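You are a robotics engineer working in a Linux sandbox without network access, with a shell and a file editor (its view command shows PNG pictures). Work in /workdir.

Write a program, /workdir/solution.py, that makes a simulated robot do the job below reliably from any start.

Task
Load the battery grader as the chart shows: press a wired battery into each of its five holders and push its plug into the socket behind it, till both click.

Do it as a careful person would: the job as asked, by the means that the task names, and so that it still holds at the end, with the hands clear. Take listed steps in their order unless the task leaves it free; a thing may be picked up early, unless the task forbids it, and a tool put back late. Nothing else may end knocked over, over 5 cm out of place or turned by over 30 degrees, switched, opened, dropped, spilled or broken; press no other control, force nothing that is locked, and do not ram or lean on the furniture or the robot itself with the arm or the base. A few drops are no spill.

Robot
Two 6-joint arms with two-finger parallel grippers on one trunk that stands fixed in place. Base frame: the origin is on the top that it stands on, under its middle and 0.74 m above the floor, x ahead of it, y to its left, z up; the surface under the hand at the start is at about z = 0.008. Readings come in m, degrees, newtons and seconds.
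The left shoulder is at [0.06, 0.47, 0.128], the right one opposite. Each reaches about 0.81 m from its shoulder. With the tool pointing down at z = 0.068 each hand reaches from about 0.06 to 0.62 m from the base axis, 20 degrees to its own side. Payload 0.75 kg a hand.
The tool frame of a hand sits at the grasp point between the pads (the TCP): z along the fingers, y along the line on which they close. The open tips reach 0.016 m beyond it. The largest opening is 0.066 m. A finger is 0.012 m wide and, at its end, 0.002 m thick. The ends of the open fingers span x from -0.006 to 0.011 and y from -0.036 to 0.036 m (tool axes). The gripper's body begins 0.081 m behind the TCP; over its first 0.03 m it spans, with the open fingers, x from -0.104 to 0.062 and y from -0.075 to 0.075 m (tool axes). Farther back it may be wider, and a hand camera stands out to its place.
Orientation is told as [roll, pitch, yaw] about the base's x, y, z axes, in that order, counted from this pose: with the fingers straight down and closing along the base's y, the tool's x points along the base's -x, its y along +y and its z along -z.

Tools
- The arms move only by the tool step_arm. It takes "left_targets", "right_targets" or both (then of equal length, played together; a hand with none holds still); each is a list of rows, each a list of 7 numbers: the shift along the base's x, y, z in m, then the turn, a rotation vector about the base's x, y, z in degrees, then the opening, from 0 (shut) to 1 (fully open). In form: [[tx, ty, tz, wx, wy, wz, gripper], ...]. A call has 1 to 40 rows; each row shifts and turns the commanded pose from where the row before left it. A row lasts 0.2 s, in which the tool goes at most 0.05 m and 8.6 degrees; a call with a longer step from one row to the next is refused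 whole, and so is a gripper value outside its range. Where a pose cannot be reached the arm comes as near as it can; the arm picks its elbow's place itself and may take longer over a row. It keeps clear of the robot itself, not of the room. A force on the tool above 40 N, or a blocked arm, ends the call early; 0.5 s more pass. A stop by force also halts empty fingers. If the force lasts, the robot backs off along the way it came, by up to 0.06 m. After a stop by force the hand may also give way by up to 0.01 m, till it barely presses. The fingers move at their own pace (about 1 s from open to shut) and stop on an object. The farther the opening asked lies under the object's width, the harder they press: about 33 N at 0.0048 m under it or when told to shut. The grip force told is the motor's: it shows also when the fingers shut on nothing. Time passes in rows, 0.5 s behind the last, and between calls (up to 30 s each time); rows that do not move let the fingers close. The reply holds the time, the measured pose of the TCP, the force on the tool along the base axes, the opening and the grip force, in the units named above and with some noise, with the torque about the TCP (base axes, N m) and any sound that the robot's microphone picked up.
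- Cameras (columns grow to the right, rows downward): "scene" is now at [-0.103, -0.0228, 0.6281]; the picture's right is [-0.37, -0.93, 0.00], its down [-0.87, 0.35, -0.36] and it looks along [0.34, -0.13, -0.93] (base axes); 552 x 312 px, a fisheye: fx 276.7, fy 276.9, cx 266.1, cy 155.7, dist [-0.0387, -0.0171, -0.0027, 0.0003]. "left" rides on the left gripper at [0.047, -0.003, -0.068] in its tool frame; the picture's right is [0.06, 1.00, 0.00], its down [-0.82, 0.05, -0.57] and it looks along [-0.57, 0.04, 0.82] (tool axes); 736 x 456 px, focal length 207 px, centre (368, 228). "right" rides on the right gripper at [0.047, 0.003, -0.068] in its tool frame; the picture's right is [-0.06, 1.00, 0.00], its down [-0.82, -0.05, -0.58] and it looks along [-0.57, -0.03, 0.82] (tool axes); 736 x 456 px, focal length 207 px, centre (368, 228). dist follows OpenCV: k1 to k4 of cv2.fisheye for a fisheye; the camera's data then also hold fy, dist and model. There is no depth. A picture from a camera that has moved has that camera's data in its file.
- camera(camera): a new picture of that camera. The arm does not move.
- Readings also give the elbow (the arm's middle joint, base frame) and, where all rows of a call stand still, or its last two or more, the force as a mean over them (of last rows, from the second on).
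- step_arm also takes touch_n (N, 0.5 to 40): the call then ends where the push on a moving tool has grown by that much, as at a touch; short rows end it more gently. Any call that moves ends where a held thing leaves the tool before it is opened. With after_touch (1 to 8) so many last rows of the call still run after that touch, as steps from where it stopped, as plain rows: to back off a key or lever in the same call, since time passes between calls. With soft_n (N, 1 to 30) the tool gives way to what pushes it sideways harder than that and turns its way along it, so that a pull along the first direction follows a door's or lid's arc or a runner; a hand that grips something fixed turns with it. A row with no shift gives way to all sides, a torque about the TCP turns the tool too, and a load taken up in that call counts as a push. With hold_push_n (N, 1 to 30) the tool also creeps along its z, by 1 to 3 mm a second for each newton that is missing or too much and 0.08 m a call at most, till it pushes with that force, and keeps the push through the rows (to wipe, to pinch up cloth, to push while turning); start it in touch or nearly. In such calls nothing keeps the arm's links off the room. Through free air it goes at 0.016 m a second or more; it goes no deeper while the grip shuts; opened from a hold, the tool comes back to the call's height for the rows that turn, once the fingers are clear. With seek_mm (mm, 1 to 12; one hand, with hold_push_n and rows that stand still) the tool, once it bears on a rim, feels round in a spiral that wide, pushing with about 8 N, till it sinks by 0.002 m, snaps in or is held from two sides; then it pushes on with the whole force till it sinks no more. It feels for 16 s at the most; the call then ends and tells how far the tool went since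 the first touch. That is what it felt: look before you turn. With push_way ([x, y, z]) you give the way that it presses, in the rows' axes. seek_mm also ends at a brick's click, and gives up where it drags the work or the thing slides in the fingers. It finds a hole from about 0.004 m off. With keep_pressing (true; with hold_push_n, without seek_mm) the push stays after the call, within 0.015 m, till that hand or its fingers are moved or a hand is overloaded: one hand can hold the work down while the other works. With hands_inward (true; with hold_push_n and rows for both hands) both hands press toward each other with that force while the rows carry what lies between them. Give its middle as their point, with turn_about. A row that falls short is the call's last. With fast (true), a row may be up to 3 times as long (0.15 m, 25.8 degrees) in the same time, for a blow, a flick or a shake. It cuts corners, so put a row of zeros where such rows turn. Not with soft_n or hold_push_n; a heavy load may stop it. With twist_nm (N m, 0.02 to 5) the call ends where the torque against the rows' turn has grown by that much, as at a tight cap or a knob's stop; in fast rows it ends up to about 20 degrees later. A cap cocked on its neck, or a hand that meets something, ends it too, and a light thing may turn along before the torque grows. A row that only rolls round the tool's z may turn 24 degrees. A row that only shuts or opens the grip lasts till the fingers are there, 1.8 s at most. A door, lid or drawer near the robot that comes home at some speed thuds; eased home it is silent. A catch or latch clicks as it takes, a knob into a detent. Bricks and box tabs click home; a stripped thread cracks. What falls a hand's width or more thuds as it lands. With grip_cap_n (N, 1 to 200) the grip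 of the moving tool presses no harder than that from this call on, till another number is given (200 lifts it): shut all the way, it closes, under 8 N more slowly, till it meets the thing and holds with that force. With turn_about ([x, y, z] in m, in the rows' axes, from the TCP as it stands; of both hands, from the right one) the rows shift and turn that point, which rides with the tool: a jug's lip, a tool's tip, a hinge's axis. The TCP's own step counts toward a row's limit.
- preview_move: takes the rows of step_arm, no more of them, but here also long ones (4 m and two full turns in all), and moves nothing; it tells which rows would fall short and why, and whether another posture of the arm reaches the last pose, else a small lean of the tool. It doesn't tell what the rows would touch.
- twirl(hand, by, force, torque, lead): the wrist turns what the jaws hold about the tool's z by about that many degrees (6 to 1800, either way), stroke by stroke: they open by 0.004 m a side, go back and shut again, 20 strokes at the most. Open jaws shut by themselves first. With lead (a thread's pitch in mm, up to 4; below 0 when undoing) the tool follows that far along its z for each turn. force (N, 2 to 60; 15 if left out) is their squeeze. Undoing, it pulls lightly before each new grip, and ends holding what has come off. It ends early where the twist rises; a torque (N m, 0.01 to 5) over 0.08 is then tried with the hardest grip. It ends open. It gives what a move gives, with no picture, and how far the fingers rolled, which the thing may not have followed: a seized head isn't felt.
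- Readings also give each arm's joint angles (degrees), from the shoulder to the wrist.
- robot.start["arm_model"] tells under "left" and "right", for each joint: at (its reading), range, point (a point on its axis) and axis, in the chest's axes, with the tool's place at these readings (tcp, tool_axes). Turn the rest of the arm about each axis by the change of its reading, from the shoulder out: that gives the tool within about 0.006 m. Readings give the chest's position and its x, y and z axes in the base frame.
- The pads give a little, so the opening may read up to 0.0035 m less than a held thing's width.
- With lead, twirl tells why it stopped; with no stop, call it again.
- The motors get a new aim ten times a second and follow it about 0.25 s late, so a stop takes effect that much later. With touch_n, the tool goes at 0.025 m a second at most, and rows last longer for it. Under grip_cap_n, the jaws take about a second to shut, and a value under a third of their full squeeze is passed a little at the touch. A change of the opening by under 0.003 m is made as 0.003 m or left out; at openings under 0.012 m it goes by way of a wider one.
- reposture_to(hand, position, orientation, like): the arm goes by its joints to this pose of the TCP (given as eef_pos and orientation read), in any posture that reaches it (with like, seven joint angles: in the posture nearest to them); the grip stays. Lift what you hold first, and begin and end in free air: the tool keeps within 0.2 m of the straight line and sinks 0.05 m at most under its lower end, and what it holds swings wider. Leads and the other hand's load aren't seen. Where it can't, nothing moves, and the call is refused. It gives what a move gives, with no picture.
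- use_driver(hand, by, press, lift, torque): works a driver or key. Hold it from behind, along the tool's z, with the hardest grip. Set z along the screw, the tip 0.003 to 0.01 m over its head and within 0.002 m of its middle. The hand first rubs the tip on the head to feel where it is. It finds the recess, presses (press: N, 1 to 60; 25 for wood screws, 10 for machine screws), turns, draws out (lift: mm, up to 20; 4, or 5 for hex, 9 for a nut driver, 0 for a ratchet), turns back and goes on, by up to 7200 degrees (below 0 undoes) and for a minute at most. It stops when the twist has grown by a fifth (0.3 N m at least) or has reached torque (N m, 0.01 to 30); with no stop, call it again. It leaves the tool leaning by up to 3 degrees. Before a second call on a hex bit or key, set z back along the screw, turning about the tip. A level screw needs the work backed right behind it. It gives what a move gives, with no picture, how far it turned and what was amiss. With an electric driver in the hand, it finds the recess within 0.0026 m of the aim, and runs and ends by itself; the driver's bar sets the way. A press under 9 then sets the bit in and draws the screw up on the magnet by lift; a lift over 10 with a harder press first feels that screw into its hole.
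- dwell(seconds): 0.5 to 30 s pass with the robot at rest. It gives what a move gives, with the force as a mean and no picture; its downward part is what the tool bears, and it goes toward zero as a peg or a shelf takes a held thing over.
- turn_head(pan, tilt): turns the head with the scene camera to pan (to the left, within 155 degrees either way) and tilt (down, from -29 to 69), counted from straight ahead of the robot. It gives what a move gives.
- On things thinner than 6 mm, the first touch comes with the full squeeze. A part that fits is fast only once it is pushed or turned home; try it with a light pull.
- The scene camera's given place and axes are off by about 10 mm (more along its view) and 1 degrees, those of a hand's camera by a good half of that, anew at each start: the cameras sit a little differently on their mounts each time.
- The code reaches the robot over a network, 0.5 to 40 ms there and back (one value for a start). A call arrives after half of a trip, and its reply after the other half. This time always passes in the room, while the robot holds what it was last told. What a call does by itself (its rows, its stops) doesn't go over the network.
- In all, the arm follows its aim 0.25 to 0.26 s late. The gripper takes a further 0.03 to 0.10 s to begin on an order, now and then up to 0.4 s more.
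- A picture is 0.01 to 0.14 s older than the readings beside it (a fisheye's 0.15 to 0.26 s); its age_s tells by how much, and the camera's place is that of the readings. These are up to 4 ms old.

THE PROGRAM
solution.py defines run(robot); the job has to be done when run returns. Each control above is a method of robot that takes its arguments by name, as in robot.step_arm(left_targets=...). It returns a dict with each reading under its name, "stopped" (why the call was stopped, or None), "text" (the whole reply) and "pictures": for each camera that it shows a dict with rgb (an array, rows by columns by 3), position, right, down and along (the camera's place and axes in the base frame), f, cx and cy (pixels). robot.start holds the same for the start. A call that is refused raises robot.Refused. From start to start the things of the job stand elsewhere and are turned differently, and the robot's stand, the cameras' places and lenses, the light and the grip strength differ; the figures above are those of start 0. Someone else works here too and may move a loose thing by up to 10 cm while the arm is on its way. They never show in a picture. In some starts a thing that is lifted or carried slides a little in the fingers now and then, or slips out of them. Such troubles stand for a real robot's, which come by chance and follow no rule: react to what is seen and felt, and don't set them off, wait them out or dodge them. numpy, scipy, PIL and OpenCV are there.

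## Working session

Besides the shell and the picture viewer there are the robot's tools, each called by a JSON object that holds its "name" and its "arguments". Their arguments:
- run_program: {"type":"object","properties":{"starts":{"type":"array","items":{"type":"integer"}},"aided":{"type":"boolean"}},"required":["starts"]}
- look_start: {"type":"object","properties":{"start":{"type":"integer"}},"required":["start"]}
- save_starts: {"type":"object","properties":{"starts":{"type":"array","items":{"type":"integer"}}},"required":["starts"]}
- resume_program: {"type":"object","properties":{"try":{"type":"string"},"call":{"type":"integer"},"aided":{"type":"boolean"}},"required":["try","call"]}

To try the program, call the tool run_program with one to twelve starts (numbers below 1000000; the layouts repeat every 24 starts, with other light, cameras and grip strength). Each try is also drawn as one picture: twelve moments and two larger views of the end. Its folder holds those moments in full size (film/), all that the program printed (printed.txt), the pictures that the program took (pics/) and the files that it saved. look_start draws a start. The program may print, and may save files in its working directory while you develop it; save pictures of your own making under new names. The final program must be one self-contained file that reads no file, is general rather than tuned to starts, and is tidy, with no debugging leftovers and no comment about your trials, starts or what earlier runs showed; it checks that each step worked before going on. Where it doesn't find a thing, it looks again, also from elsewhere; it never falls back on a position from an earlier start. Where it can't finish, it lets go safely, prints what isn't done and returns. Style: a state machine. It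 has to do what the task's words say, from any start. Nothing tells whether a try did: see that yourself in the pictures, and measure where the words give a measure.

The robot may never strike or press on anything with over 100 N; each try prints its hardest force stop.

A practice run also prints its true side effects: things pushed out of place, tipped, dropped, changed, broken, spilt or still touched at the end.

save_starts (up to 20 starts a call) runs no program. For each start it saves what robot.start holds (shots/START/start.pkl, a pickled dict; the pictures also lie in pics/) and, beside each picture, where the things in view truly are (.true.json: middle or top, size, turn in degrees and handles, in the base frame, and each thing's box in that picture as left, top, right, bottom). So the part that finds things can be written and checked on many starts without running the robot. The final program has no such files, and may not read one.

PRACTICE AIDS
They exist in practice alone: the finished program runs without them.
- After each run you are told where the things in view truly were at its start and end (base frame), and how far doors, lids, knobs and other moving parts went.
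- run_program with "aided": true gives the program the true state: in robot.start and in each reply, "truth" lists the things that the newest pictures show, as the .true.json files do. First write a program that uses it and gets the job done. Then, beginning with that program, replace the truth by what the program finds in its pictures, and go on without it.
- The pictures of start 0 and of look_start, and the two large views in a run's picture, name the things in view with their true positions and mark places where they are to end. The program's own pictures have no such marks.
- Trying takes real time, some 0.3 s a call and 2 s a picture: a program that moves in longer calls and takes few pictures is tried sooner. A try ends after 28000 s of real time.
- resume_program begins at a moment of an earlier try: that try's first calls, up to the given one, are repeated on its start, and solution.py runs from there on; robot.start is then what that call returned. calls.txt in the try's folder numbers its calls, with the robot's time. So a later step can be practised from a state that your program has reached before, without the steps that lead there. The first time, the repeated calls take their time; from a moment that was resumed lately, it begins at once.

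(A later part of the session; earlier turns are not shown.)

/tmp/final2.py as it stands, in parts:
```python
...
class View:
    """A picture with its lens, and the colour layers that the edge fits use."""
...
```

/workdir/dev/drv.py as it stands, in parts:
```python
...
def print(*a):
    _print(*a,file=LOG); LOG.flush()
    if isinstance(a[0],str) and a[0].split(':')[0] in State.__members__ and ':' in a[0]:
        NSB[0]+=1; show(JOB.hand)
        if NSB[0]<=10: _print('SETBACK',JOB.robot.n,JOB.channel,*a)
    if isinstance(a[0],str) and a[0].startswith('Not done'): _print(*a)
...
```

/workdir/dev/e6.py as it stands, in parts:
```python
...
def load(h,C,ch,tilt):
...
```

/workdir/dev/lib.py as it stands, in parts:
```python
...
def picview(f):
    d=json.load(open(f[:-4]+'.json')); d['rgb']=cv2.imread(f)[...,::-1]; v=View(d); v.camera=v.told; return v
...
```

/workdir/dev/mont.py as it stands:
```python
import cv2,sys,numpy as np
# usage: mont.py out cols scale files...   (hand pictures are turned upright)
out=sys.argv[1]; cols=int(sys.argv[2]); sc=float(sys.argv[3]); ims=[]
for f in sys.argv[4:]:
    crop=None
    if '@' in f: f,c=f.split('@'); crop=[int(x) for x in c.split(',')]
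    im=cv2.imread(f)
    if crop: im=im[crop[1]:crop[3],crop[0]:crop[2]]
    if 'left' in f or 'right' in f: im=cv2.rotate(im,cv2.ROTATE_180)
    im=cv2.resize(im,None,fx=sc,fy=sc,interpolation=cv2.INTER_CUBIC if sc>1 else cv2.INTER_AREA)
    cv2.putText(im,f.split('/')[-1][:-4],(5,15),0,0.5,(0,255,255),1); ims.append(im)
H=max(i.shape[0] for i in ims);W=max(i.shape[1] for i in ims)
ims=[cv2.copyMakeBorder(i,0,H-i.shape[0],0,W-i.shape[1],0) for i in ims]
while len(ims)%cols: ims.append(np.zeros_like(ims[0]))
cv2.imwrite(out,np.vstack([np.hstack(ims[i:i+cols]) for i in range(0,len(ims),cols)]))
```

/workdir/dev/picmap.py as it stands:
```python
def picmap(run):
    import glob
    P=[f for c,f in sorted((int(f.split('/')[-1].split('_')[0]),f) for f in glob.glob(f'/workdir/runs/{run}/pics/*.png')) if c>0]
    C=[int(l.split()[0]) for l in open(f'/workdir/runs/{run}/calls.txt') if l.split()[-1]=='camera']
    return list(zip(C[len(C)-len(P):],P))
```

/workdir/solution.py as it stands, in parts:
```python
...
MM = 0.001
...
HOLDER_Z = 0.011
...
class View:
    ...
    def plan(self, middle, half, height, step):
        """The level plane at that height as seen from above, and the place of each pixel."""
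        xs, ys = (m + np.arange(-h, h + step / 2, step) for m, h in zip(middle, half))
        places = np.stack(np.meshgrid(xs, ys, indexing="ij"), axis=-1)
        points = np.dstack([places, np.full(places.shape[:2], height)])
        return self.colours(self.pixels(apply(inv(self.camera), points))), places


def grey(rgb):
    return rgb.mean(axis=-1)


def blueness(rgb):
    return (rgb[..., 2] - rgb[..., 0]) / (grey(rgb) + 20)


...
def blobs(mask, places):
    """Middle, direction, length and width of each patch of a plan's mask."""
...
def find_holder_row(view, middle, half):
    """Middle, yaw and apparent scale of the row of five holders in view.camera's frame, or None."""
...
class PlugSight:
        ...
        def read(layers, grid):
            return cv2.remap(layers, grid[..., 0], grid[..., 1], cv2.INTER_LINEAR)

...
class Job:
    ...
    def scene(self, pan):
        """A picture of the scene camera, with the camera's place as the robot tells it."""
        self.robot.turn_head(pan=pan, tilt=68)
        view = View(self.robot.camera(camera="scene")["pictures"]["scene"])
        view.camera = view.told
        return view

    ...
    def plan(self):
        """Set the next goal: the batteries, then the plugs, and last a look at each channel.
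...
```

```bash
cd /workdir; cat src/a_head.py src/b_vision.py
```

```text
"""Load the battery grader: a battery into each holder, its plug into the socket behind.

Lengths are in metres and angles in radians unless a name says otherwise. "World" is the
grader's frame: its origin lies on the bench under the middle holder, x points to the sockets.
"""
import re
from collections import Counter
from contextlib import suppress
from enum import Enum
from itertools import product

import cv2
import numpy as np
from scipy import ndimage
from scipy.spatial.transform import Rotation

DEG = np.pi / 180
MM = 0.001
AHEAD, DOWN = np.array([1.0, 0, 0]), np.array([0, 0, -1.0])
GRID = np.indices((5, 5, 5)).reshape(3, -1).T - 2.0

# The grader.
CHANNEL_Y = 0.066 * np.arange(2, -3, -1)
GRADER_X, GRADER_HALF_Y = (-0.057, 0.205), 0.179
PLATE_Z = 0.008
HOLDER_HALF = (0.0378, 0.0138)
HOLDER_Z = 0.011
PANEL_X = 0.1247
SOCKET_Z = 0.0335
TOP_Z = 0.059
MARK_HALF = (0.01365, 0.0101)
HOLE_HALF = (0.0048, 0.0029)

# A wired battery. The x axes of battery and plug point away from the battery's free end.
CELL_HALF = 0.0325
CELL_R = 0.009
LEAD_LENGTH = 0.144
PLUG_BODY = np.array([(0, -6, -4), (17, 6, 4)]) * MM
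PLUG_NOSE = np.array([(17, -4.3, -2.4), (24, 4.3, 2.4)]) * MM
NOSE_TIP = PLUG_NOSE[1] * (1, 0, 0)
ROOT_CORNER = np.array([0, 2.5, 0.5]) * MM

# The gripper, in the tool frame: the middle of the fingers' end edges, their largest opening,
# sections through a finger (z, least and greatest x, thickness), and corners of the body.
TIP = np.array([0.0035, 0.0, 0.016])
FULL_OPENING = 0.066
FINGER_SECTIONS = np.array([(16, -1.4, 8.5, 2), (-50, -27, 27, 29), (-81, -20, 20, 28)]) * MM
BODY_CORNERS = np.array([(30, 80, -78), (-30, 80, -78), (30, 80, -110),
                         (62, 15, -58), (-104, 25, -85), (-104, 25, -130)]) * MM


# ---------------------------------------------------------------------------- geometry

def rot(vector):
    """Rotation matrix of a rotation vector."""
    return cv2.Rodrigues(np.asarray(vector, float))[0]


def rotvec(matrix):
    return Rotation.from_matrix(matrix[:3, :3]).as_rotvec()


def pose(turn=None, place=(0, 0, 0)):
    out = np.eye(4)
    if turn is not None:
        out[:3, :3] = turn
    out[:3, 3] = place
    return out


def inv(frame):
    return pose(frame[:3, :3].T, -frame[:3, :3].T @ frame[:3, 3])


def apply(frame, points):
    return np.asarray(points, float) @ frame[:3, :3].T + frame[:3, 3]


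def shifted(frame, x=0.0, y=0.0, z=0.0):
    return pose(frame[:3, :3], frame[:3, 3] + (x, y, z))


def nudged(frame, step):
    """The frame turned about its origin by step[:3] and shifted by step[3:], in outer axes."""
    return pose(rot(step[:3]) @ frame[:3, :3], frame[:3, 3] + step[3:])


def between(start, end):
    """The step that nudges start into end."""
    return np.r_[rotvec(end[:3, :3] @ start[:3, :3].T), end[:3, 3] - start[:3, 3]]


def flat_pose(place, yaw):
    return pose(rot((0, 0, yaw)), place)


def pointing(place, way):
    """The pose at place whose x axis runs along way, and whose y axis is level."""
    side = unit(np.cross((0, 0, 1), way))
    return pose(np.stack([unit(way), side, np.cross(unit(way), side)], axis=1), place)


def pitched(frame, angle):
    """The frame with its x axis raised by that angle."""
    return frame @ pose(rot((0, -angle, 0)))


def rolled(frame, angle):
    return frame @ pose(rot((angle, 0, 0)))


def reversed_pose(frame):
    return frame @ flat_pose((0, 0, 0), np.pi)


def twist(plug):
    """How far a plug is rolled from lying flat, either side up."""
    return wrap(2 * np.arctan2(plug[2, 1], plug[2, 2])) / 2


def heading(frame):
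    return np.arctan2(frame[1, 0], frame[0, 0])


def wrap(angle):
    return (angle + np.pi) % (2 * np.pi) - np.pi


def unit(vectors):
    return vectors / np.maximum(np.linalg.norm(vectors, axis=-1, keepdims=True), 1e-12)


def tip_pose(place, yaw=0.0, tilt=0.0, roll=0.0):
    """Tool pose with the fingertips at place, facing along yaw, the fingers tilted forward."""
    turn = rot((0, 0, yaw)) @ rot((roll, 0, 0)) @ rot((0, -tilt, 0)) @ np.diag([-1.0, 1.0, -1.0])
    return pose(turn, np.asarray(place, float) - turn @ TIP)


def tool_angles(tool):
    """Yaw, tilt and roll of a tool pose, as tip_pose takes them."""
    yaw, roll, pitch = Rotation.from_matrix(tool[:3, :3] * (-1, 1, -1)).as_euler("ZXY")
    return np.array([yaw, -pitch, roll])


def drawn_back(tool, gap):
    return tool @ pose(None, (0, 0, -gap))


def distance(a, b):
    """How far apart two poses are, seen from above."""
    return np.linalg.norm(a[:2, 3] - b[:2, 3])


def gaps_between(points, others):
    """How far each of the points is from the nearest of the others."""
    return np.linalg.norm(points[:, None] - others, axis=2).min(axis=1)


def seat_pose(channel):
    """The pose of a battery that is home."""
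    return flat_pose((0, CHANNEL_Y[channel], HOLDER_Z + CELL_R), 0)


def socket_pose(channel):
    """The pose of a plug that is home."""
    return flat_pose((PANEL_X - PLUG_BODY[1, 0], CHANNEL_Y[channel], SOCKET_Z), 0)


def ground(points, margin=0.0):
    """The height of the bench or of the loaded grader under world points, its parts grown by a margin."""
    x, y = points[..., 0], np.abs(points[..., 1])
    grader = (x > GRADER_X[0] - margin) & (x < GRADER_X[1] + margin) & (y < GRADER_HALF_Y + margin)
    off_channel = np.abs(y[..., None] - CHANNEL_Y).min(axis=-1)
    holder = (np.abs(x) < HOLDER_HALF[0] + margin) & (off_channel < HOLDER_HALF[1] + margin)
    return grader * np.select([x > PANEL_X - margin, holder], [TOP_Z, HOLDER_Z + 2 * CELL_R], PLATE_Z)


def sinking(points):
    """How deep the lowest of some points of a thing lies in the bench or the grader."""
    return np.maximum(np.max(ground(points, -5 * MM) - points[..., 2], axis=-1), 0)


def is_clear(tool, opening, plugged=()):
    """Whether the gripper keeps off the bench, the grader and the plugs of these channels."""
    rings = np.array([[(x, opening / 2 + y, z) for x in (low, high) for y in (0, thick)]
                      for z, low, high, thick in FINGER_SECTIONS])
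    parts = np.vstack(rings[:2]), np.vstack(rings[1:]), BODY_CORNERS
    half = np.vstack([np.linspace(*part[np.array(np.triu_indices(len(part), 1))], 16).reshape(-1, 3) for part in parts])
    points = apply(tool, np.vstack([half, half * (1, -1, 1)]))
    offsets = (apply(inv(socket_pose(channel)), points) - (0.007, 0, -0.01) for channel in plugged)
    on_plug = any(np.all(np.abs(offset) < (0.012, 0.008, 0.016), axis=1).any() for offset in offsets)
    return not on_plug and bool(np.all(points[:, 2] > ground(points, 2.5 * MM) - 0.6 * MM))


# ---------------------------------------------------------------------------- pictures

class View:
    """A picture with its lens, and the colour layers that the edge fits use."""

    def __init__(self, picture):
        self.rgb = np.asarray(picture["rgb"])
        self.focal = np.array([picture["f"], picture.get("fy", picture["f"])])
        self.centre = np.array([picture["cx"], picture["cy"]]) - 0.5
        self.fisheye = picture.get("dist") if picture.get("model") == "fisheye" else None
        axes = np.stack([picture[name] for name in ("right", "down", "along")], axis=1)
        self.told = pose(Rotation.from_matrix(axes).as_matrix(), picture["position"])
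        self.camera = None
        self.cover = np.zeros(self.rgb.shape[:2], bool)
        self.smooth = cv2.GaussianBlur(self.rgb.astype(np.float32), (0, 0), 0.7)

    def pixels(self, points):
        """Where points of the camera's frame show in the picture."""
        flat = points[..., :2] / np.maximum(points[..., 2:], 1e-4)
        if self.fisheye is not None:
            radius = np.maximum(np.linalg.norm(flat, axis=-1, keepdims=True), 1e-9)
            angle = np.arctan(radius)
            bend = 1 + sum(k * angle ** (2 * i + 2) for i, k in enumerate(self.fisheye))
            flat = flat * angle * bend / radius
        return flat * self.focal + self.centre

    def colours(self, pixels):
        """The colours at a grid of pixel positions; black outside of the picture."""
        grid = np.clip(pixels, -9, 9999).astype(np.float32)
        return cv2.remap(self.smooth, grid[..., 0], grid[..., 1], cv2.INTER_LINEAR)

    def contains(self, pixels, margin=3):
        size = np.array(self.rgb.shape[1::-1])
        return np.all((pixels > margin) & (pixels < size - 1 - margin), axis=-1)

    def shows(self, points):
        """Which world points lie in the picture and not behind the fingers."""
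        pixels = self.pixels(apply(inv(self.camera), points))
        inside = self.contains(pixels)
        columns, rows = np.moveaxis((pixels * inside[..., None]).astype(int), -1, 0)
        return inside & ~self.cover[rows, columns]

    def plan(self, middle, half, height, step):
        """The level plane at that height as seen from above, and the place of each pixel."""
        xs, ys = (m + np.arange(-h, h + step / 2, step) for m, h in zip(middle, half))
        places = np.stack(np.meshgrid(xs, ys, indexing="ij"), axis=-1)
        points = np.dstack([places, np.full(places.shape[:2], height)])
        return self.colours(self.pixels(apply(inv(self.camera), points))), places


def grey(rgb):
    return rgb.mean(axis=-1)


def blueness(rgb):
    return (rgb[..., 2] - rgb[..., 0]) / (grey(rgb) + 20)


def yellowness(rgb):
    return ((rgb[..., 0] + rgb[..., 1]) / 2 - rgb[..., 2]) / (grey(rgb) + 20)


def redness(rgb):
    return (rgb[..., 0] - rgb[..., 1]) / (grey(rgb) + 20)


# Kinds of edges: colour weights that rise outward, and a test of the colours inside and outside.
DARK, YELLOW, BLUE, WHITE, SHADED_YELLOW = range(5)
EDGE_WEIGHTS = np.array([[1 / 3, 1 / 3, 1 / 3], [-0.5, -0.5, 1], [1, 0, -1], [-0.2, -0.3, -0.5], [-0.5, -0.5, 1]])
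EDGE_TESTS = (
    lambda inside, outside: (grey(inside) < 0.7 * grey(outside)) & (blueness(inside) < 0.35),
    lambda inside, outside: (yellowness(inside) > 0.4) & (grey(outside) > 0.7 * grey(inside)),
    lambda inside, outside: (blueness(inside) > 0.4) & (blueness(outside) < 0.6 * blueness(inside)),
    lambda inside, outside: grey(inside) > grey(outside) + 4,
    lambda inside, outside: ((yellowness(inside) > np.maximum(yellowness(outside), 0.12) + 0.15)
                             & (grey(outside) > 0.6 * grey(inside))),
)


def sampled(segments):
    """Edge points with direction, outward side and kind, from (from, to, outward, kind, count)."""
    rows = [np.r_[np.add(a, t * np.subtract(b, a)), np.subtract(b, a), outward, kind]
            for a, b, outward, kind, count in segments for t in (np.arange(count) + 0.5) / count]
    return np.array(rows)


def find_edges(view, edges, seen, reach):
    """Look across each edge point for its edge: which were found, where, and the normals."""
    points = apply(seen, edges[:, :3])
    here = view.pixels(points)
    along, outward = (view.pixels(points + 1e-4 * unit(edges[:, i:i + 3]) @ seen[:3, :3].T) - here
                      for i in (3, 6))
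    along = unit(along)
    normal = along[:, ::-1] * (1, -1)
    normal *= np.where(np.sum(normal * outward, axis=1) < 0, -1, 1)[:, None]
    kind = edges[:, 9].astype(int)
    offsets = np.arange(-reach - 2.5, reach + 2.6, 0.5)
    line = here[:, None] + normal[:, None] * offsets[:, None]
    strips = [view.colours(line + side * along[:, None]) for side in (-1, 0, 1)]
    colours = sum(strips) / 3
    level = np.einsum("nkc,nc->nk", colours, EDGE_WEIGHTS[kind])
    rise = level[:, 2:] - level[:, :-2]
    before, peak, after = rise[:, 3:-5], rise[:, 4:-4], rise[:, 5:-3]
    crosswise = np.einsum("nkc,nc->nk", strips[2] - strips[0], EDGE_WEIGHTS[kind])[:, 5:-5] / 2
    good = (peak >= before) & (peak > after) & (peak > 2.5) & (np.abs(crosswise) < 0.6 * peak + 1)
    for index, test in enumerate(EDGE_TESTS):
        rows = kind == index
        good[rows] &= test(colours[rows, 1:-9], colours[rows, 9:-1])
    best = np.argmax(good * peak / (1 + (offsets[5:-5] / reach) ** 2), axis=1)
    pick = np.arange(len(best)), best
    bend = np.minimum(before[pick] - 2 * peak[pick] + after[pick], -1e-6)
    offset = offsets[5:-5][best] + np.clip(0.25 * (before[pick] - after[pick]) / bend, -0.5, 0.5)
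    found = good[pick] & (points[:, 2] > 0.015) & view.contains(here, reach / 2 + 3)
    return found, here + normal * offset[:, None], normal


class Fit:
    """A model laid onto its edges in a picture.

    The model's frame is given in a reference frame, in which the camera stands at `camera`.
    `spread` holds the doubt of the guess, as standard deviations of a nudge in the model's axes.
    """

    def __init__(self, view, outline, camera, guess, spread, reaches, pivot=(0, 0, 0)):
        start = inv(camera) @ guess
        prior = np.diag(1 / np.square(spread))
        step = np.zeros(6)
        for reach in reaches:
            seen = start @ self._motion(step, pivot)
            edges = outline(inv(seen)[:3, 3])
            found, target, normal = find_edges(view, edges, seen, reach)
            points, target, normal = edges[found, :3], target[found], normal[found]
            scale = max(reach / 5, 0.4)
            for _ in range(4):
                seen = start @ self._motion(step, pivot)
                local = apply(seen, points)
                miss = np.sum((view.pixels(local) - target) * normal, axis=1)
                lateral = normal * view.focal / local[:, 2:]
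                depth = -np.sum(lateral * local[:, :2], axis=1) / local[:, 2]
                slope = np.c_[lateral, depth] @ seen[:3, :3]
                jacobian = np.c_[np.cross(points - pivot, slope), slope]
                weight = 1 / (1 + (miss / scale) ** 2) / (1.5 * scale) ** 2
                self.information = jacobian.T @ (jacobian * weight[:, None]) + prior
                step -= np.linalg.solve(self.information, jacobian.T @ (weight * miss) + prior @ step)
        self.step = step
        self.pose = guess @ self._motion(step, pivot)
        self.matched = edges[found][np.abs(miss) < 0.8]
        self.count = len(self.matched)

    @staticmethod
    def _motion(step, pivot):
        turn = rot(step[:3])
        return pose(turn, pivot + step[3:] - turn @ pivot)


def grader_outline(eye):
    """The outlines of the holders' bases, of the sockets' yellow marks and of their holes."""
    half_x, half_y = HOLDER_HALF
    segments = []
    for y in CHANNEL_Y:
        for side in (1, -1):
            edge = y + side * half_y
            z = PLATE_Z if side * (eye[1] - edge) > 0 else HOLDER_Z
            segments.append(((-0.018, edge, z), (0.018, edge, z), (0, side, 0), DARK, 7))
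            end = side * half_x
            if side * (eye[0] - end) > 0:
                segments.append(((end, y - 0.011, PLATE_Z), (end, y + 0.011, PLATE_Z), (side, 0, 0), DARK, 6))
            for (wide, high), kind, count in ((MARK_HALF, YELLOW, 5), (HOLE_HALF, DARK, 2)):
                for sense in (np.array([0, 1, 0]), np.array([0, 0, 1])):
                    middle = np.array([PANEL_X, y, SOCKET_Z]) + side * sense * (0, wide, high)
                    run = 0.75 * (1 - sense) * (0, wide, high)
                    segments.append((middle - run, middle + run, side * sense, kind, count))
    return sampled(segments)


def finger_lines(width):
    """For each finger at that opening, in the tool frame: its inner, end and outer edge."""
    lines = np.array([[(-1.4, -0.2, 16.2), (-13.0, 3.0, -14.3)], [(-1.4, -0.2, 16.2), (8.5, -0.2, 16.0)],
                      [(8.5, 1.4, 16.0), (12.9, 9.9, -4.2)]]) * MM + (0, width / 2, 0)
    return lines, lines * (1, -1, 1)


def finger_outline(width):
    segments = []
    for side, lines in zip((1, -1), finger_lines(width)):
        for (a, b), outward, count in zip(lines, ((0, -side, 0), (0, -side, 0), (1, side, 0)), (12, 6, 10)):
            segments.append((a + 0.12 * (b - a), b - 0.12 * (b - a), outward, DARK, count))
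    edges = sampled(segments)
    return lambda eye: edges


def finger_cover(view, mount, width):
    """The part of a hand's picture that its own fingers hide."""
    cover = np.zeros(view.rgb.shape[:2], np.uint8)
    for lines in finger_lines(width):
        inner, _, outer = view.pixels(apply(inv(mount), lines))
        far = [line[0] + 2000 * unit(line[1] - line[0]) for line in (inner, outer)]
        cv2.fillConvexPoly(cover, np.round([far[0], inner[0], outer[0], far[1]]).astype(np.int32), 1)
    return cv2.dilate(cover, np.ones((5, 5), np.uint8)) > 0


def cell_outline(eye):
    """The outline of a battery as seen from eye."""
    toward = np.arctan2(eye[2], eye[1])
    spread = np.arccos(min(CELL_R / np.hypot(eye[1], eye[2]), 0.99))
    axis = np.array([1.0, 0, 0])
    segments = []
    for side in (1, -1):
        angle = toward + side * spread
        out = np.array([0, np.cos(angle), np.sin(angle)])
        segments.append((CELL_R * out - 0.029 * axis, CELL_R * out + 0.029 * axis, out, BLUE, 20))
        facing = side * eye[0] > CELL_HALF
        for angle in toward + np.pi * facing + np.linspace(-1, 1, 9):
            out = np.array([0, np.cos(angle), np.sin(angle)])
            rim = (CELL_R - 0.0003) * out + side * (CELL_HALF - 0.0003) * axis
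            run = 1e-4 * np.cross(axis, out)
            segments.append((rim - run, rim + run, out if facing else side * axis, BLUE, 1))
    return sampled(segments)


def blobs(mask, places):
    """Middle, direction, length and width of each patch of a plan's mask."""
    labels, _ = ndimage.label(mask)
    found = []
    for index, box in enumerate(ndimage.find_objects(labels)):
        points = places[box][labels[box] == index + 1]
        if len(points) > 12:
            values, vectors = np.linalg.eigh(np.cov(points.T))
            width, length = np.sqrt(12 * np.maximum(values, 0))
            found.append((points.mean(axis=0), np.arctan2(vectors[1, 1], vectors[0, 1]), length, width))
    return found


def find_cells(view, middle, half, step, height=CELL_R):
    """Level poses of the batteries that show around a place, each either way round."""
    rgb, places = view.plan(middle, half, height, step)
    blue = np.clip((blueness(rgb) - 0.3) / 0.3, 0, 1)
    count = int(0.045 / step)
    offsets = (np.indices((2 * count + 1,) * 2).transpose(1, 2, 0) - count) * step
    yaws = np.arange(-90, 90, 6) * DEG
    kernels = []
    for yaw in yaws:
        along, across = np.abs(offsets @ rot((0, 0, yaw))[:2, :2]).transpose(2, 0, 1)
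        inside = (along < 0.03) & (across < 0.007)
        around = (along < 0.043) & (across < 0.018) & ((along > 0.036) | (across > 0.012))
        kernels.append(inside / inside.sum() - 0.7 * around / around.sum())
    cells = []
    while len(cells) < 8:
        scores = np.array([cv2.filter2D(blue, -1, kernel) for kernel in kernels])
        turn, *peak = np.unravel_index(np.argmax(scores), scores.shape)
        if scores.max() < 0.5:
            break
        cells.append(flat_pose((*places[tuple(peak)], height), yaws[turn]))
        along, across = np.abs((places - cells[-1][:2, 3]) @ cells[-1][:2, :2]).transpose(2, 0, 1)
        blue[(along < 0.036) & (across < 0.01)] = 0
    return cells


def find_holder_row(view, middle, half):
    """Middle, yaw and apparent scale of the row of five holders in view.camera's frame, or None."""
    rgb, places = view.plan(middle, half, HOLDER_Z, 1.5 * MM)
    level = grey(rgb)
    dark = (level > 0) & (level < 0.55 * ndimage.maximum_filter(ndimage.uniform_filter(level, 5), 25))
    spots = np.array([b[0] for b in blobs(dark & (blueness(rgb) < 0.35), places)
                      if 0.06 < b[2] < 0.105 and 0.02 < b[3] < 0.048]).reshape(-1, 2)
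    best = None
    for first in spots:
        for last in spots:
            span = first - last
            scale = np.linalg.norm(span) / np.ptp(CHANNEL_Y)
            if not 0.85 < scale < 1.18 or span[1] < 2 * abs(span[0]):
                continue
            row = last + np.linspace(0, 1, 5)[:, None] * span
            miss = np.linalg.norm(row[:, None] - spots, axis=2).min(axis=1).max()
            beside = view.colours(view.pixels(apply(inv(view.camera), np.c_[
                row - (0.05 * scale, 0), np.full(5, PLATE_Z)])[None]))
            if miss < 0.008 and np.median(grey(beside)) > 50 and (best is None or row[2, 0] < best[0][0]):
                best = row[2], np.arctan2(-span[0], span[1]), scale
    return best


def righted(camera, row):
    """The camera's world pose that puts a row of holders, seen from `camera`, where it belongs."""
    middle, yaw, scale = row
    world = inv(flat_pose((*middle, HOLDER_Z), yaw)) @ camera
    return pose(world[:3, :3], world[:3, 3] / scale + (0, 0, HOLDER_Z))
```

```bash
cd /workdir; cat dev/pc.py; cat dev/off.py; cat dev/final.py; head -30 runs/086_start720029/calls.txt; python3 dev/pc.py runs/086_start720029 2 1.0 - 6 7 8 9
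```

```text
# usage: pc.py run cols scale crop call call ... : the program's pictures taken at or just after these calls
import sys,glob,subprocess
run,cols,sc,crop=sys.argv[1:5]
exec(open('/workdir/dev/picmap.py').read()); P=picmap(run)
fs=[next(p for c,p in P if c>=int(n)) for n in sys.argv[5:]]
subprocess.run(['python3','/workdir/dev/mont.py','/tmp/m.png',cols,sc]+[f+('' if crop=='-' else '@'+crop) for f in fs])
# offline: load(run,call) gives a thawed job without a robot
import glob,os
os.chdir('/tmp')
exec(''.join(open(f).read() for f in sorted(glob.glob('/workdir/src/[a-e]_*.py'))+['/workdir/dev/x_dev.py','/workdir/dev/drv.py']))
print=_print
def load(run,call):
    Hand.__init__=lambda s,*a:None
    return thawed(None,pickle.load(open(f'/workdir/runs/{run}/states.pkl','rb'))[call])[0]
def why(h,ts):
    out=[]
    for t in ts:
        j=h.joints_for(t); out.append('S%.2f'%h.stretch(t) if h.stretch(t)>=0.965 else 'none' if j is None else 'j5=%d'%(j[4]/DEG) if j[4]<15*DEG else 'ok')
    return out
import json; exec(open('/workdir/dev/picmap.py').read())
exec('def crop'+open('/workdir/dev/lib.py').read().split('def crop')[1]); exec('def wire'+open('/workdir/dev/t6.py').read().split('def wire')[1].split('def along')[0])
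def views_at(run,n0,n1):
    S=pickle.load(open(f'/workdir/runs/{run}/states.pkl','rb')); Hand.__init__=lambda s,*a:None
    job=thawed(None,S[min(k for k in S if k>n0)])[0]; out=[]
    for c,f in picmap(run):
        if n0<c<=n1 and 'scene' not in f:
            h=job.hands[f[:-4].split('_')[-1]]; v=picview(f)
            m0=inv(h.chain.tool)@picview(f'/workdir/runs/{run}/pics/000_{h.side}.png').told
            j=h.chain.solve(v.told@inv(m0)); cam=h.stand@h.chain.forward(j+h.zeros)[0]@h.trim@h.mount
            fit=Fit(v,grader_outline,cam,np.eye(4),np.r_[[1*DEG]*3,[3*MM]*3],(10,6,3,2),cam[:3,3])
            v.camera=inv(fit.pose)@cam if fit.count>=25 else cam; v.cover=finger_cover(v,h.mount,0.0655); v.n=c; v.count=fit.count; out.append(v)
    return out
def polyline(v,L,col=(0,255,0)):
    p=px(v,L); return [(a,(a+b)/2,col) for a,b in zip(p,p[1:])]
import glob, re, ast, sys, collections
text = "".join(open(f).read() for f in sorted(glob.glob("/workdir/src/[a-e]_*.py")))
text = "".join(l for l in text.splitlines(True) if not re.match(r"\s*(note|keep|TRAIL\.append)\(", l))
out = sys.argv[1] if len(sys.argv) > 1 else "/workdir/solution.py"
open(out, "w").write(text)
tree = ast.parse(text)
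words = collections.Counter(re.findall(r"[A-Za-z_]\w*", text))
defined = set()
for node in ast.walk(tree):
    if isinstance(node, (ast.FunctionDef, ast.ClassDef)): defined.add(node.name)
    elif isinstance(node, ast.Name) and isinstance(node.ctx, ast.Store): defined.add(node.id)
    elif isinstance(node, ast.Attribute) and isinstance(node.ctx, ast.Store): defined.add(node.attr)
    elif isinstance(node, ast.alias): defined.add(node.asname or node.name)
    elif isinstance(node, ast.arg): defined.add(node.arg)
    elif isinstance(node, ast.ExceptHandler) and node.name: defined.add(node.name)
print("once:", sorted(n for n in defined if words[n] == 1))
import builtins
print("undefined:", {n.id for n in ast.walk(tree) if isinstance(n, ast.Name) and n.id not in defined and not hasattr(builtins, n.id)})
for fn in ast.walk(tree):
    if isinstance(fn, ast.FunctionDef):
        st = {n.id for n in ast.walk(fn) if isinstance(n, ast.Name) and isinstance(n.ctx, ast.Store)} | {a.arg for a in fn.args.args}
        ld = {n.id for n in ast.walk(fn) if isinstance(n, ast.Name) and isinstance(n.ctx, ast.Load)}
        if st - ld - {"_", "self"}: print("unused in", fn.name, st - ld - {"_", "self"})
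stored = {n.attr for n in ast.walk(tree) if isinstance(n, ast.Attribute) and isinstance(n.ctx, ast.Store)}
loaded = {n.attr for n in ast.walk(tree) if isinstance(n, ast.Attribute) and isinstance(n.ctx, ast.Load)}
print("attributes never read:", stored - loaded)
lines = text.splitlines()
print(len(lines), "lines; over 120:", sum(len(l) > 120 for l in lines), "over 130:", sum(len(l) > 130 for l in lines), "max", max(map(len, lines)))
1 2.8 s step_arm
2 5.5 s step_arm
3 6.7 s turn_head
4 6.7 s camera
5 6.8 s camera
6 6.9 s camera
7 7.0 s camera
8 7.2 s camera
9 8.2 s step_arm
10 8.9 s step_arm
11 10.3 s step_arm
12 11.2 s step_arm
13 12.2 s turn_head
14 12.2 s camera
15 12.2 s camera
16 12.4 s camera
17 12.5 s camera
18 12.6 s camera
19 13.7 s step_arm
20 14.4 s step_arm
21 15.7 s step_arm
22 16.7 s turn_head
23 16.7 s camera
24 16.8 s camera
25 16.9 s camera
26 17.0 s camera
27 17.2 s camera
28 18.2 s step_arm
29 18.9 s step_arm
30 20.3 s step_armTraceback (most recent call last):
  File "/workdir/dev/pc.py", line 4, in <module>
    exec(open('/workdir/dev/picmap.py').read()); P=picmap(run)
                                                   ~~~~~~^^^^^
  File "<string>", line 4, in picmap
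FileNotFoundError: [Errno 2] No such file or directory: '/workdir/runs/runs/086_start720029/calls.txt'
```

```bash
cd /workdir; sed -n 330,400p src/e_job.py; sed -n '/def mend/,$p' src/e_job.py; P=runs/086_start720029/pics; python3 dev/mont.py /tmp/m.png 2 1.0 $P/000_left.png $P/006_left.png $P/005_scene.png $P/017_left.png $P/026_left.png $P/000_right.png
```

```text
                for hand in self.hands.values():
                    hand.stand = inv(flat_pose((*row[0], 0), row[1]))
                return State.CALIBRATE
        raise Setback("the grader is not in sight")

    def calibrate(self):
        """Let each hand find its camera's mount from its fingers, and its true pose from the grader."""
        for hand in self.hands.values():
            side = SIDES[hand.side]
            self.take(hand)
            pictures = [View(self.robot.start["pictures"][hand.side])]
            for x, y, z in ((0.0, 0.10, 0.18), (-0.04, 0.06, 0.21), (0.035, 0.13, 0.20), (-0.08, 0.08, 0.24)):
                hand.move(tip_pose((x, side * y, z)))
                pictures.append(hand.look())
                if not any(hand.find_mount(view) for view in pictures):
                    continue
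                view = pictures[-1]
                view.camera = hand.tool() @ hand.mount
                row = find_holder_row(view, (0, 0), (0.12, 0.25))
                if row is not None and hand.find_grader(view, righted(view.camera, row), (8, 5, 3, 2)):
                    break
            else:
                raise Setback(f"the {hand.side} camera does not find the grader")
            for place, yaw, tilt in CALIBRATION:
                if hand.move(tip_pose(np.multiply(place, (1, side, 1)), side * yaw, tilt)):
                    hand.find_grader(hand.look(), reaches=(12, 6, 3, 2))
        return State.PLAN

    def plan(self):
        """Set the next goal: the batteries, then the plugs, and last a look at each channel.

        The plugs of curled leads come first, from the top down.
        """
        self.held = None
        channels = [channel for channel in CHANNELS if channel in self.seated and self.failures[channel] < TRIES]
        unplugged = [channel for channel in channels if channel not in self.plugged]
        unchecked = [channel for channel in channels if channel not in self.checked]
        if len(self.seated) < len(CHANNELS) and self.failures["battery"] < 2 * TRIES:
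            self.goal, self.checked = "battery", set()
            return State.SURVEY
        if unplugged:
            stack = {channel: rank * battery.curled() for rank, (channel, battery) in enumerate(self.seated.items(), 1)}
            self.goal = min(unplugged, key=lambda channel: (self.failures[channel] // 3, -stack[channel]))
            self.checked = set()
        elif unchecked:
            self.goal = min(unchecked)
        else:
            return State.FINISH
        return State.CHECK_CELL

    # The batteries.

    def survey(self):
        """Find the loose batteries; what is known of one that has not moved is kept."""
        for hand in self.hands.values():
            self.park(hand)
        spots = []
        for pan in (0, 35, -35):
            if len(spots) + len(self.seated) < len(CHANNELS):
                view = self.scene(pan)
                view.camera = self.scene_fix @ view.told
                spots += self.new_spots(view, spots)
        for side, x, y in [(side, x, y) for side in SIDES for x in (-0.1, 0.1) for y in (0.1, 0.35)]:
            if not spots or self.failures["battery"] > 2 and len(spots) + len(self.seated) < len(CHANNELS):
                self.take(self.hands[side])
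                for view in self.look_at((x, SIDES[side] * y, 0), ((0, 0, 0.22, 0, 0),)):
                    spots += self.new_spots(view, spots)
        need(spots, "no loose battery is in sight")
        self.loose = [next((known for known in self.loose if known.lies_at(spot)), None)
                      or Battery(spot, self.hands_for(spot)[0].side) for spot in spots]
        return State.INSPECT
    def mend(self):
        """Take hold of a battery or a plug that stands a little out of its place, and press it home."""
        tool, widths, forces = self.mending
        opening = widths[0] + 0.013
        self.checked.clear()
        need(any(self.come_near(hand, tool, opening, []) for hand in self.hands_for(tool)), "it is out of reach")
        self.hand.find_grader(self.hand.look())
        self.take_hold(tool, widths)
        if self.press_home(forces) and forces is PLUG_FORCES:
            self.clicked.add(self.channel)
        self.failures[self.goal] += 1
        self.release(opening)
        return State.PLAN

    def finish(self):
        """Take both hands away, and tell what is not done."""
        for hand in self.hands.values():
            self.park(hand)
        for channel in sorted(set(CHANNELS) - self.checked):
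            lack = ("has no battery" if channel not in self.seated
                    else "is not plugged in" if channel not in self.plugged
                    else "could not be confirmed by sight")
            print(f"Not done: CH {channel + 1} {lack}.")

    def let_go(self):
        """Set down what the hand holds, and draw back.

        A battery goes on its holder or on the bench, a plug on top of the grader.
        """
        hand = self.hand
        hand.relax()
        if self.held is not None and self.holds(CELL_GRIP):
            place = self.holding(shifted(seat_pose(self.channel), z=0.008), self.held)
            if np.linalg.norm(apply(place, TIP) - hand.tip()) > 0.04 and self.channel not in self.plugged:
                place = flat_pose((*self.open_strip() + (0.03, 0), CELL_R + 0.001), 0) @ inv(self.held)
                self.rise(hand, LIFT)
                hand.move(*(shifted(place, x=x, z=z) for x, z in ((0.1, LIFT), (0.08, 0.12), (0, 0.02))), pace=0.02)
            hand.settle(place, 1.5 * MM, 3)
        elif self.held is not None and self.holds(PLUG_GRIP):
            y = CHANNEL_Y[self.channel]
            way = [pitched(flat_pose((x, y, z), 0), pitch * DEG) @ inv(self.held)
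                   for x, z, pitch in ((0.085, 0.04, 0), (0.09, 0.075, 10), (0.147, 0.074, 20))]
            hand.move(*way, pace=0.012)
            hand.settle(way[-1], 3 * MM, 2)
        elif hand.opening == 0 and self.goal == "battery":
            hand.move(tip_pose((*hand.tip()[:2], ground(hand.tip(), 0.05) + 0.03)), pace=0.015)
        self.release(max(hand.opening, 0.028))
        self.rise(hand)

    def step(self, state):
        """Run one state, and give the next."""
        try:
            return getattr(self, state.name.lower())()
        except (Setback, self.robot.Refused, np.linalg.LinAlgError) as trouble:
            print(f"{state.name}: {trouble}")
            self.failures.update([self.goal, ("in a row", self.goal)])
            with suppress(self.robot.Refused):
                self.let_go()
            if self.goal == "setup":
                return State.FIND_GRADER if self.failures["setup"] < TRIES else State.FINISH
            return State.PLAN


def run(robot):
    job, state = Job(robot), State.FIND_GRADER
    while state is not None:
        state = job.step(state)
```

View /tmp/m.png

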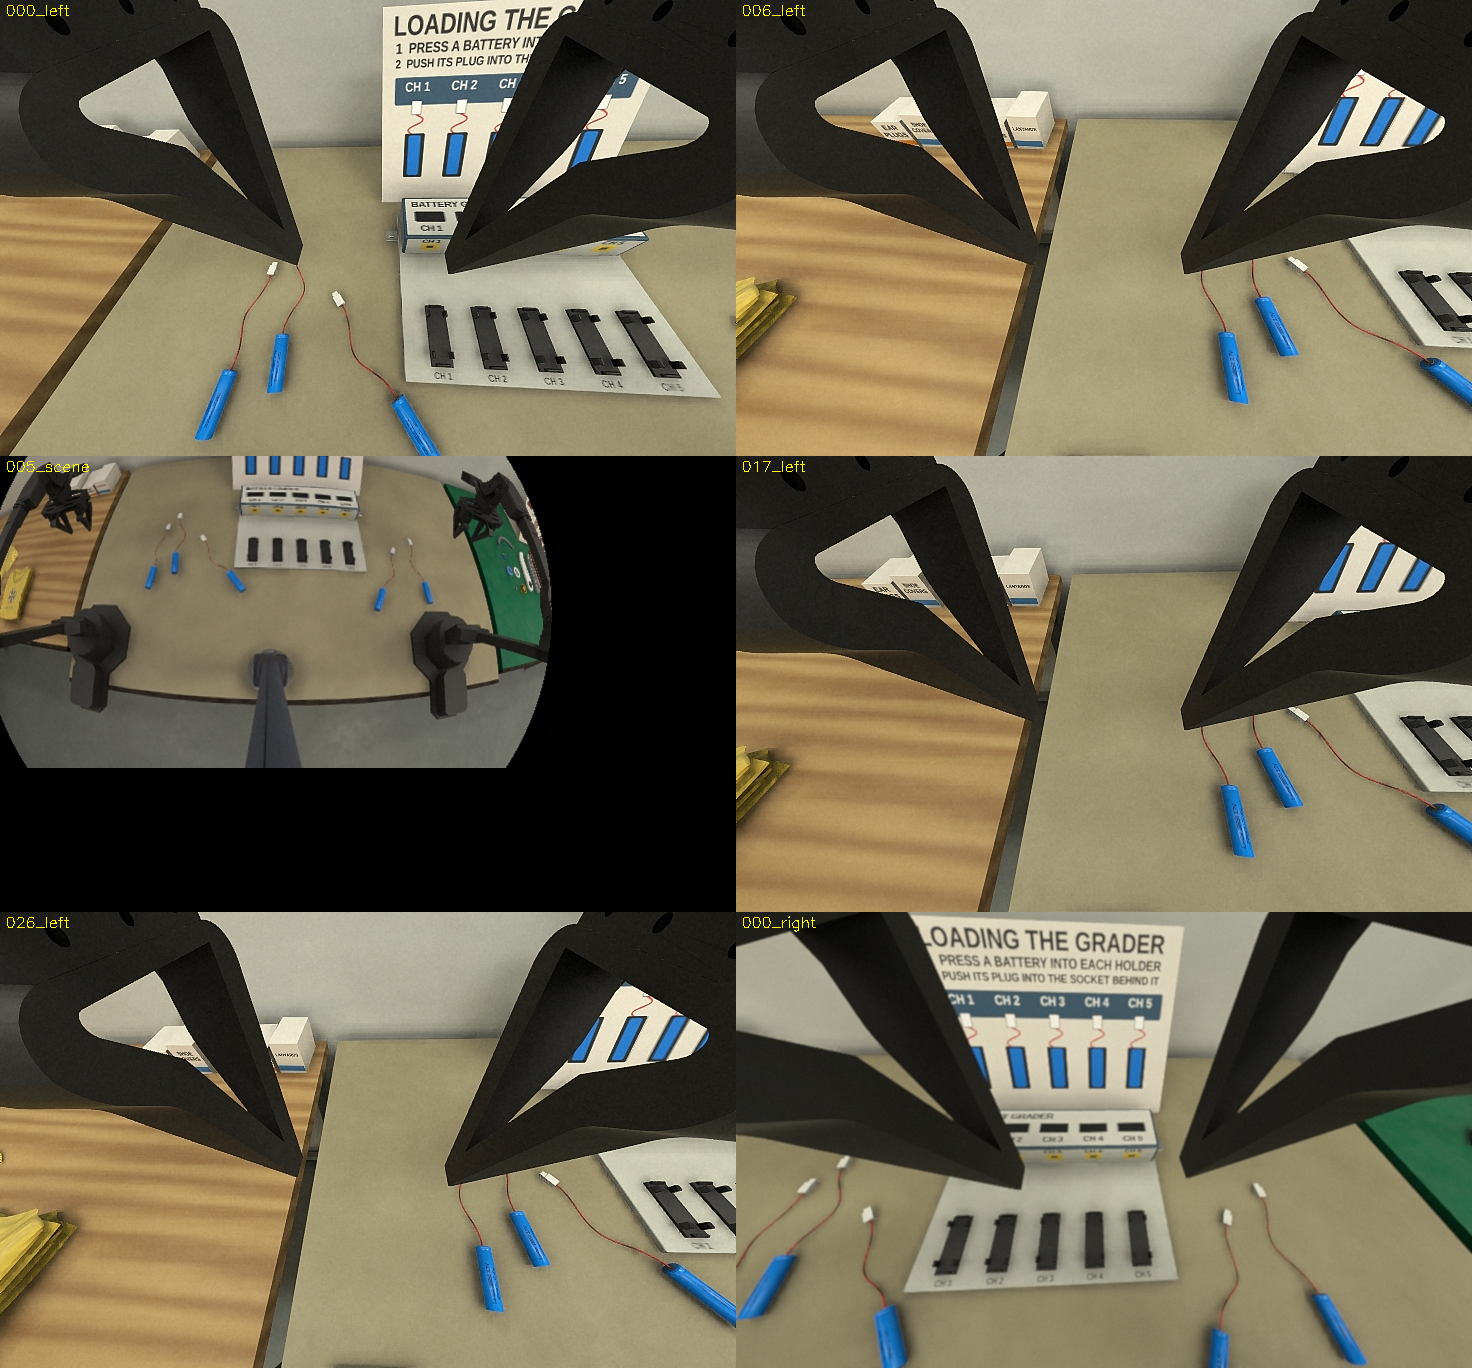

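```bash
cd /workdir; cat dev/picmap.py; cat > /tmp/t1.py <<'E'
exec(open('/workdir/solution.py').read())
import json,glob
exec(open('/workdir/dev/picmap.py').read())
for f in sorted(glob.glob('/workdir/runs/086_start720029/pics/*scene.png')):
    v=picview(f); v.camera=v.told
    print(f[-13:], find_holder_row(v,(0.28,0),(0.3,0.4)))
v=picview('/workdir/runs/086_start720029/pics/005_scene.png'); v.camera=v.told
rgb, places = v.plan((0.28,0),(0.3,0.4), HOLDER_Z, 1.5 * MM)
level = grey(rgb)
dark = (level > 0) & (level < 0.55 * ndimage.maximum_filter(ndimage.uniform_filter(level, 5), 25))
for b in blobs(dark & (blueness(rgb) < 0.35), places): print(np.round(b[0],3), np.round(b[1:],3))
im=np.hstack([rgb[::-1,::-1,::-1], np.repeat((dark& (blueness(rgb) < 0.35))[::-1,::-1,None]*255,3,2)]).astype(np.uint8)
cv2.imwrite('/tmp/m.png',cv2.resize(im,None,fx=1.4,fy=1.4))
E
python3 /tmp/t1.py
```

```text
def picmap(run):
    import glob
    P=[f for c,f in sorted((int(f.split('/')[-1].split('_')[0]),f) for f in glob.glob(f'/workdir/runs/{run}/pics/*.png')) if c>0]
    C=[int(l.split()[0]) for l in open(f'/workdir/runs/{run}/calls.txt') if l.split()[-1]=='camera']
    return list(zip(C[len(C)-len(P):],P))Traceback (most recent call last):
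  File "/tmp/t1.py", line 5, in <module>
    v=picview(f); v.camera=v.told
      ^^^^^^^
NameError: name 'picview' is not defined
```

View /tmp/m.png

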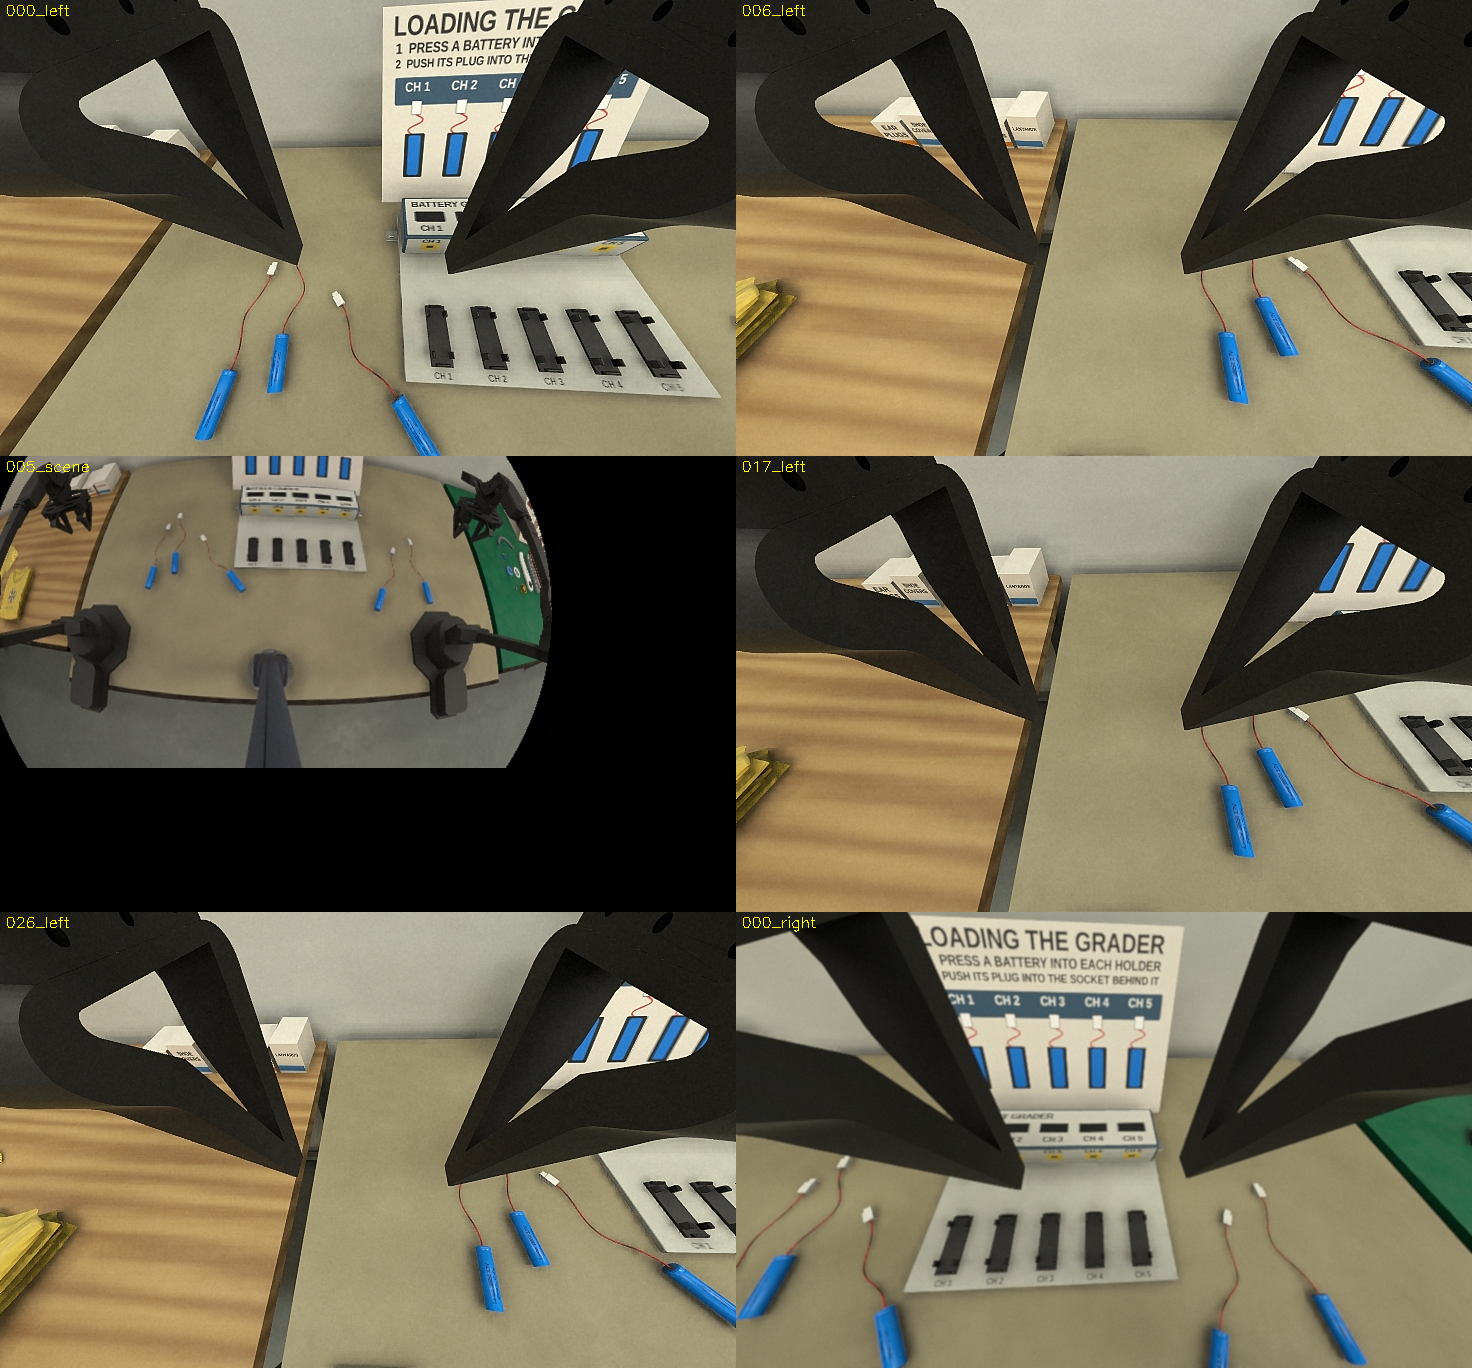

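```bash
cd /workdir; grep -n "def picview" -A6 dev/*.py | head -20; cat > dev/pv.py <<'E'
import json,glob,pickle
from PIL import Image
def picview(f):
    d=json.load(open(f[:-4]+'.json')); d['rgb']=np.array(Image.open(f).convert('RGB')); return View(d)
E
sed -i 's#dev/picmap.py#dev/pv.py#' /tmp/t1.py; python3 /tmp/t1.py
```

```text
dev/lib.py:19:def picview(f):
dev/lib.py-20-    d=json.load(open(f[:-4]+'.json')); d['rgb']=cv2.imread(f)[...,::-1]; v=View(d); v.camera=v.told; return v
dev/lib.py-21-def unpack(d):
dev/lib.py-22-    v=View.__new__(View); v.camera=d['camera']; v.rgb=cv2.imdecode(np.frombuffer(d['jpg'],np.uint8),1).astype(np.float32); v.focal=d['focal']; v.centre=d['centre']; v.fisheye=None
dev/lib.py-23-    v.smooth=cv2.GaussianBlur(v.rgb,(0,0),0.7); v.d=d; v.cover=finger_cover(v,d['mount'],d['width']); return v
dev/lib.py-24-def px(v,P): return v.pixels(apply(inv(v.camera),P))
dev/lib.py-25-def pp(P): return '%s %s'%((P[:3,3]/MM).round(1),Rotation.from_matrix(P[:3,:3]).as_euler('ZYX',degrees=True).round(1))
000_scene.png (array([ 0.33420696, -0.09253726]), np.float64(-0.024126308041336426), np.float64(1.0046567327096416))
005_scene.png (array([ 0.33317943, -0.09855109]), np.float64(-0.019183690713153033), np.float64(1.0094275362856036))
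016_scene.png (array([ 0.33542623, -0.09895243]), np.float64(-0.01975300842549292), np.float64(1.0103230066974596))
025_scene.png (array([ 0.33534948, -0.09891753]), np.float64(-0.019652392470624003), np.float64(1.0103588855184986))
036_scene.png (array([ 0.3354662 , -0.09895166]), np.float64(-0.020803809561623268), np.float64(1.0102067359715277))
047_scene.png (array([ 0.33546977, -0.09894032]), np.float64(-0.020663147629098922), np.float64(1.0102373698923186))
056_scene.png (array([ 0.33550534, -0.09896782]), np.float64(-0.020772161899235798), np.float64(1.0098527936722457))
067_scene.png (array([ 0.33541235, -0.0989186 ]), np.float64(-0.02022938634401956), np.float64(1.0103929889396959))
078_scene.png (array([ 0.33546875, -0.09893385]), np.float64(-0.019939953889853073), np.float64(1.0101888991046648))
087_scene.png (array([ 0.33548295, -0.09896765]), np.float64(-0.020883563711031138), np.float64(1.009952264300939))
098_scene.png (array([ 0.33541245, -0.09895908]), np.float64(-0.02020658340317159), np.float64(1.010263083722477))
[-0.008 -0.042] [2.974 0.025 0.007]
[ 0.03  -0.003] [2.052 0.092 0.05 ]
[0.071 0.373] [-3.14   0.168  0.05 ]
[ 0.049 -0.387] [3.137 0.119 0.024]
[0.273 0.061] [1.564 0.036 0.006]
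[ 0.331 -0.232] [3.104 0.079 0.028]
[ 0.332 -0.165] [3.105 0.079 0.027]
[ 0.334 -0.099] [3.106 0.078 0.026]
[ 0.335 -0.032] [3.111 0.079 0.026]
[0.336 0.035] [3.131 0.08  0.026]
[0.415 0.294] [1.419 0.013 0.004]
[ 0.505 -0.172] [1.556 0.201 0.009]
[ 0.509 -0.299] [2.767 0.025 0.01 ]
[0.529 0.076] [-2.771  0.076  0.041]
[ 0.508 -0.046] [1.577 0.016 0.002]
[0.511 0.015] [1.638 0.037 0.005]
[ 0.55  -0.257] [1.58  0.049 0.019]
[ 0.551 -0.184] [1.549 0.05  0.021]
[ 0.554 -0.112] [1.519 0.049 0.022]
[ 0.555 -0.04 ] [1.553 0.05  0.02 ]
[ 0.556 -0.305] [2.968 0.017 0.004]
[0.556 0.033] [1.575 0.049 0.019]
```

{"name": "save_starts", "arguments": {"starts": [720029]}}

```text
shots/720029: start.pkl, pics/000_scene.true.json, pics/000_right.true.json, pics/000_left.true.json
```

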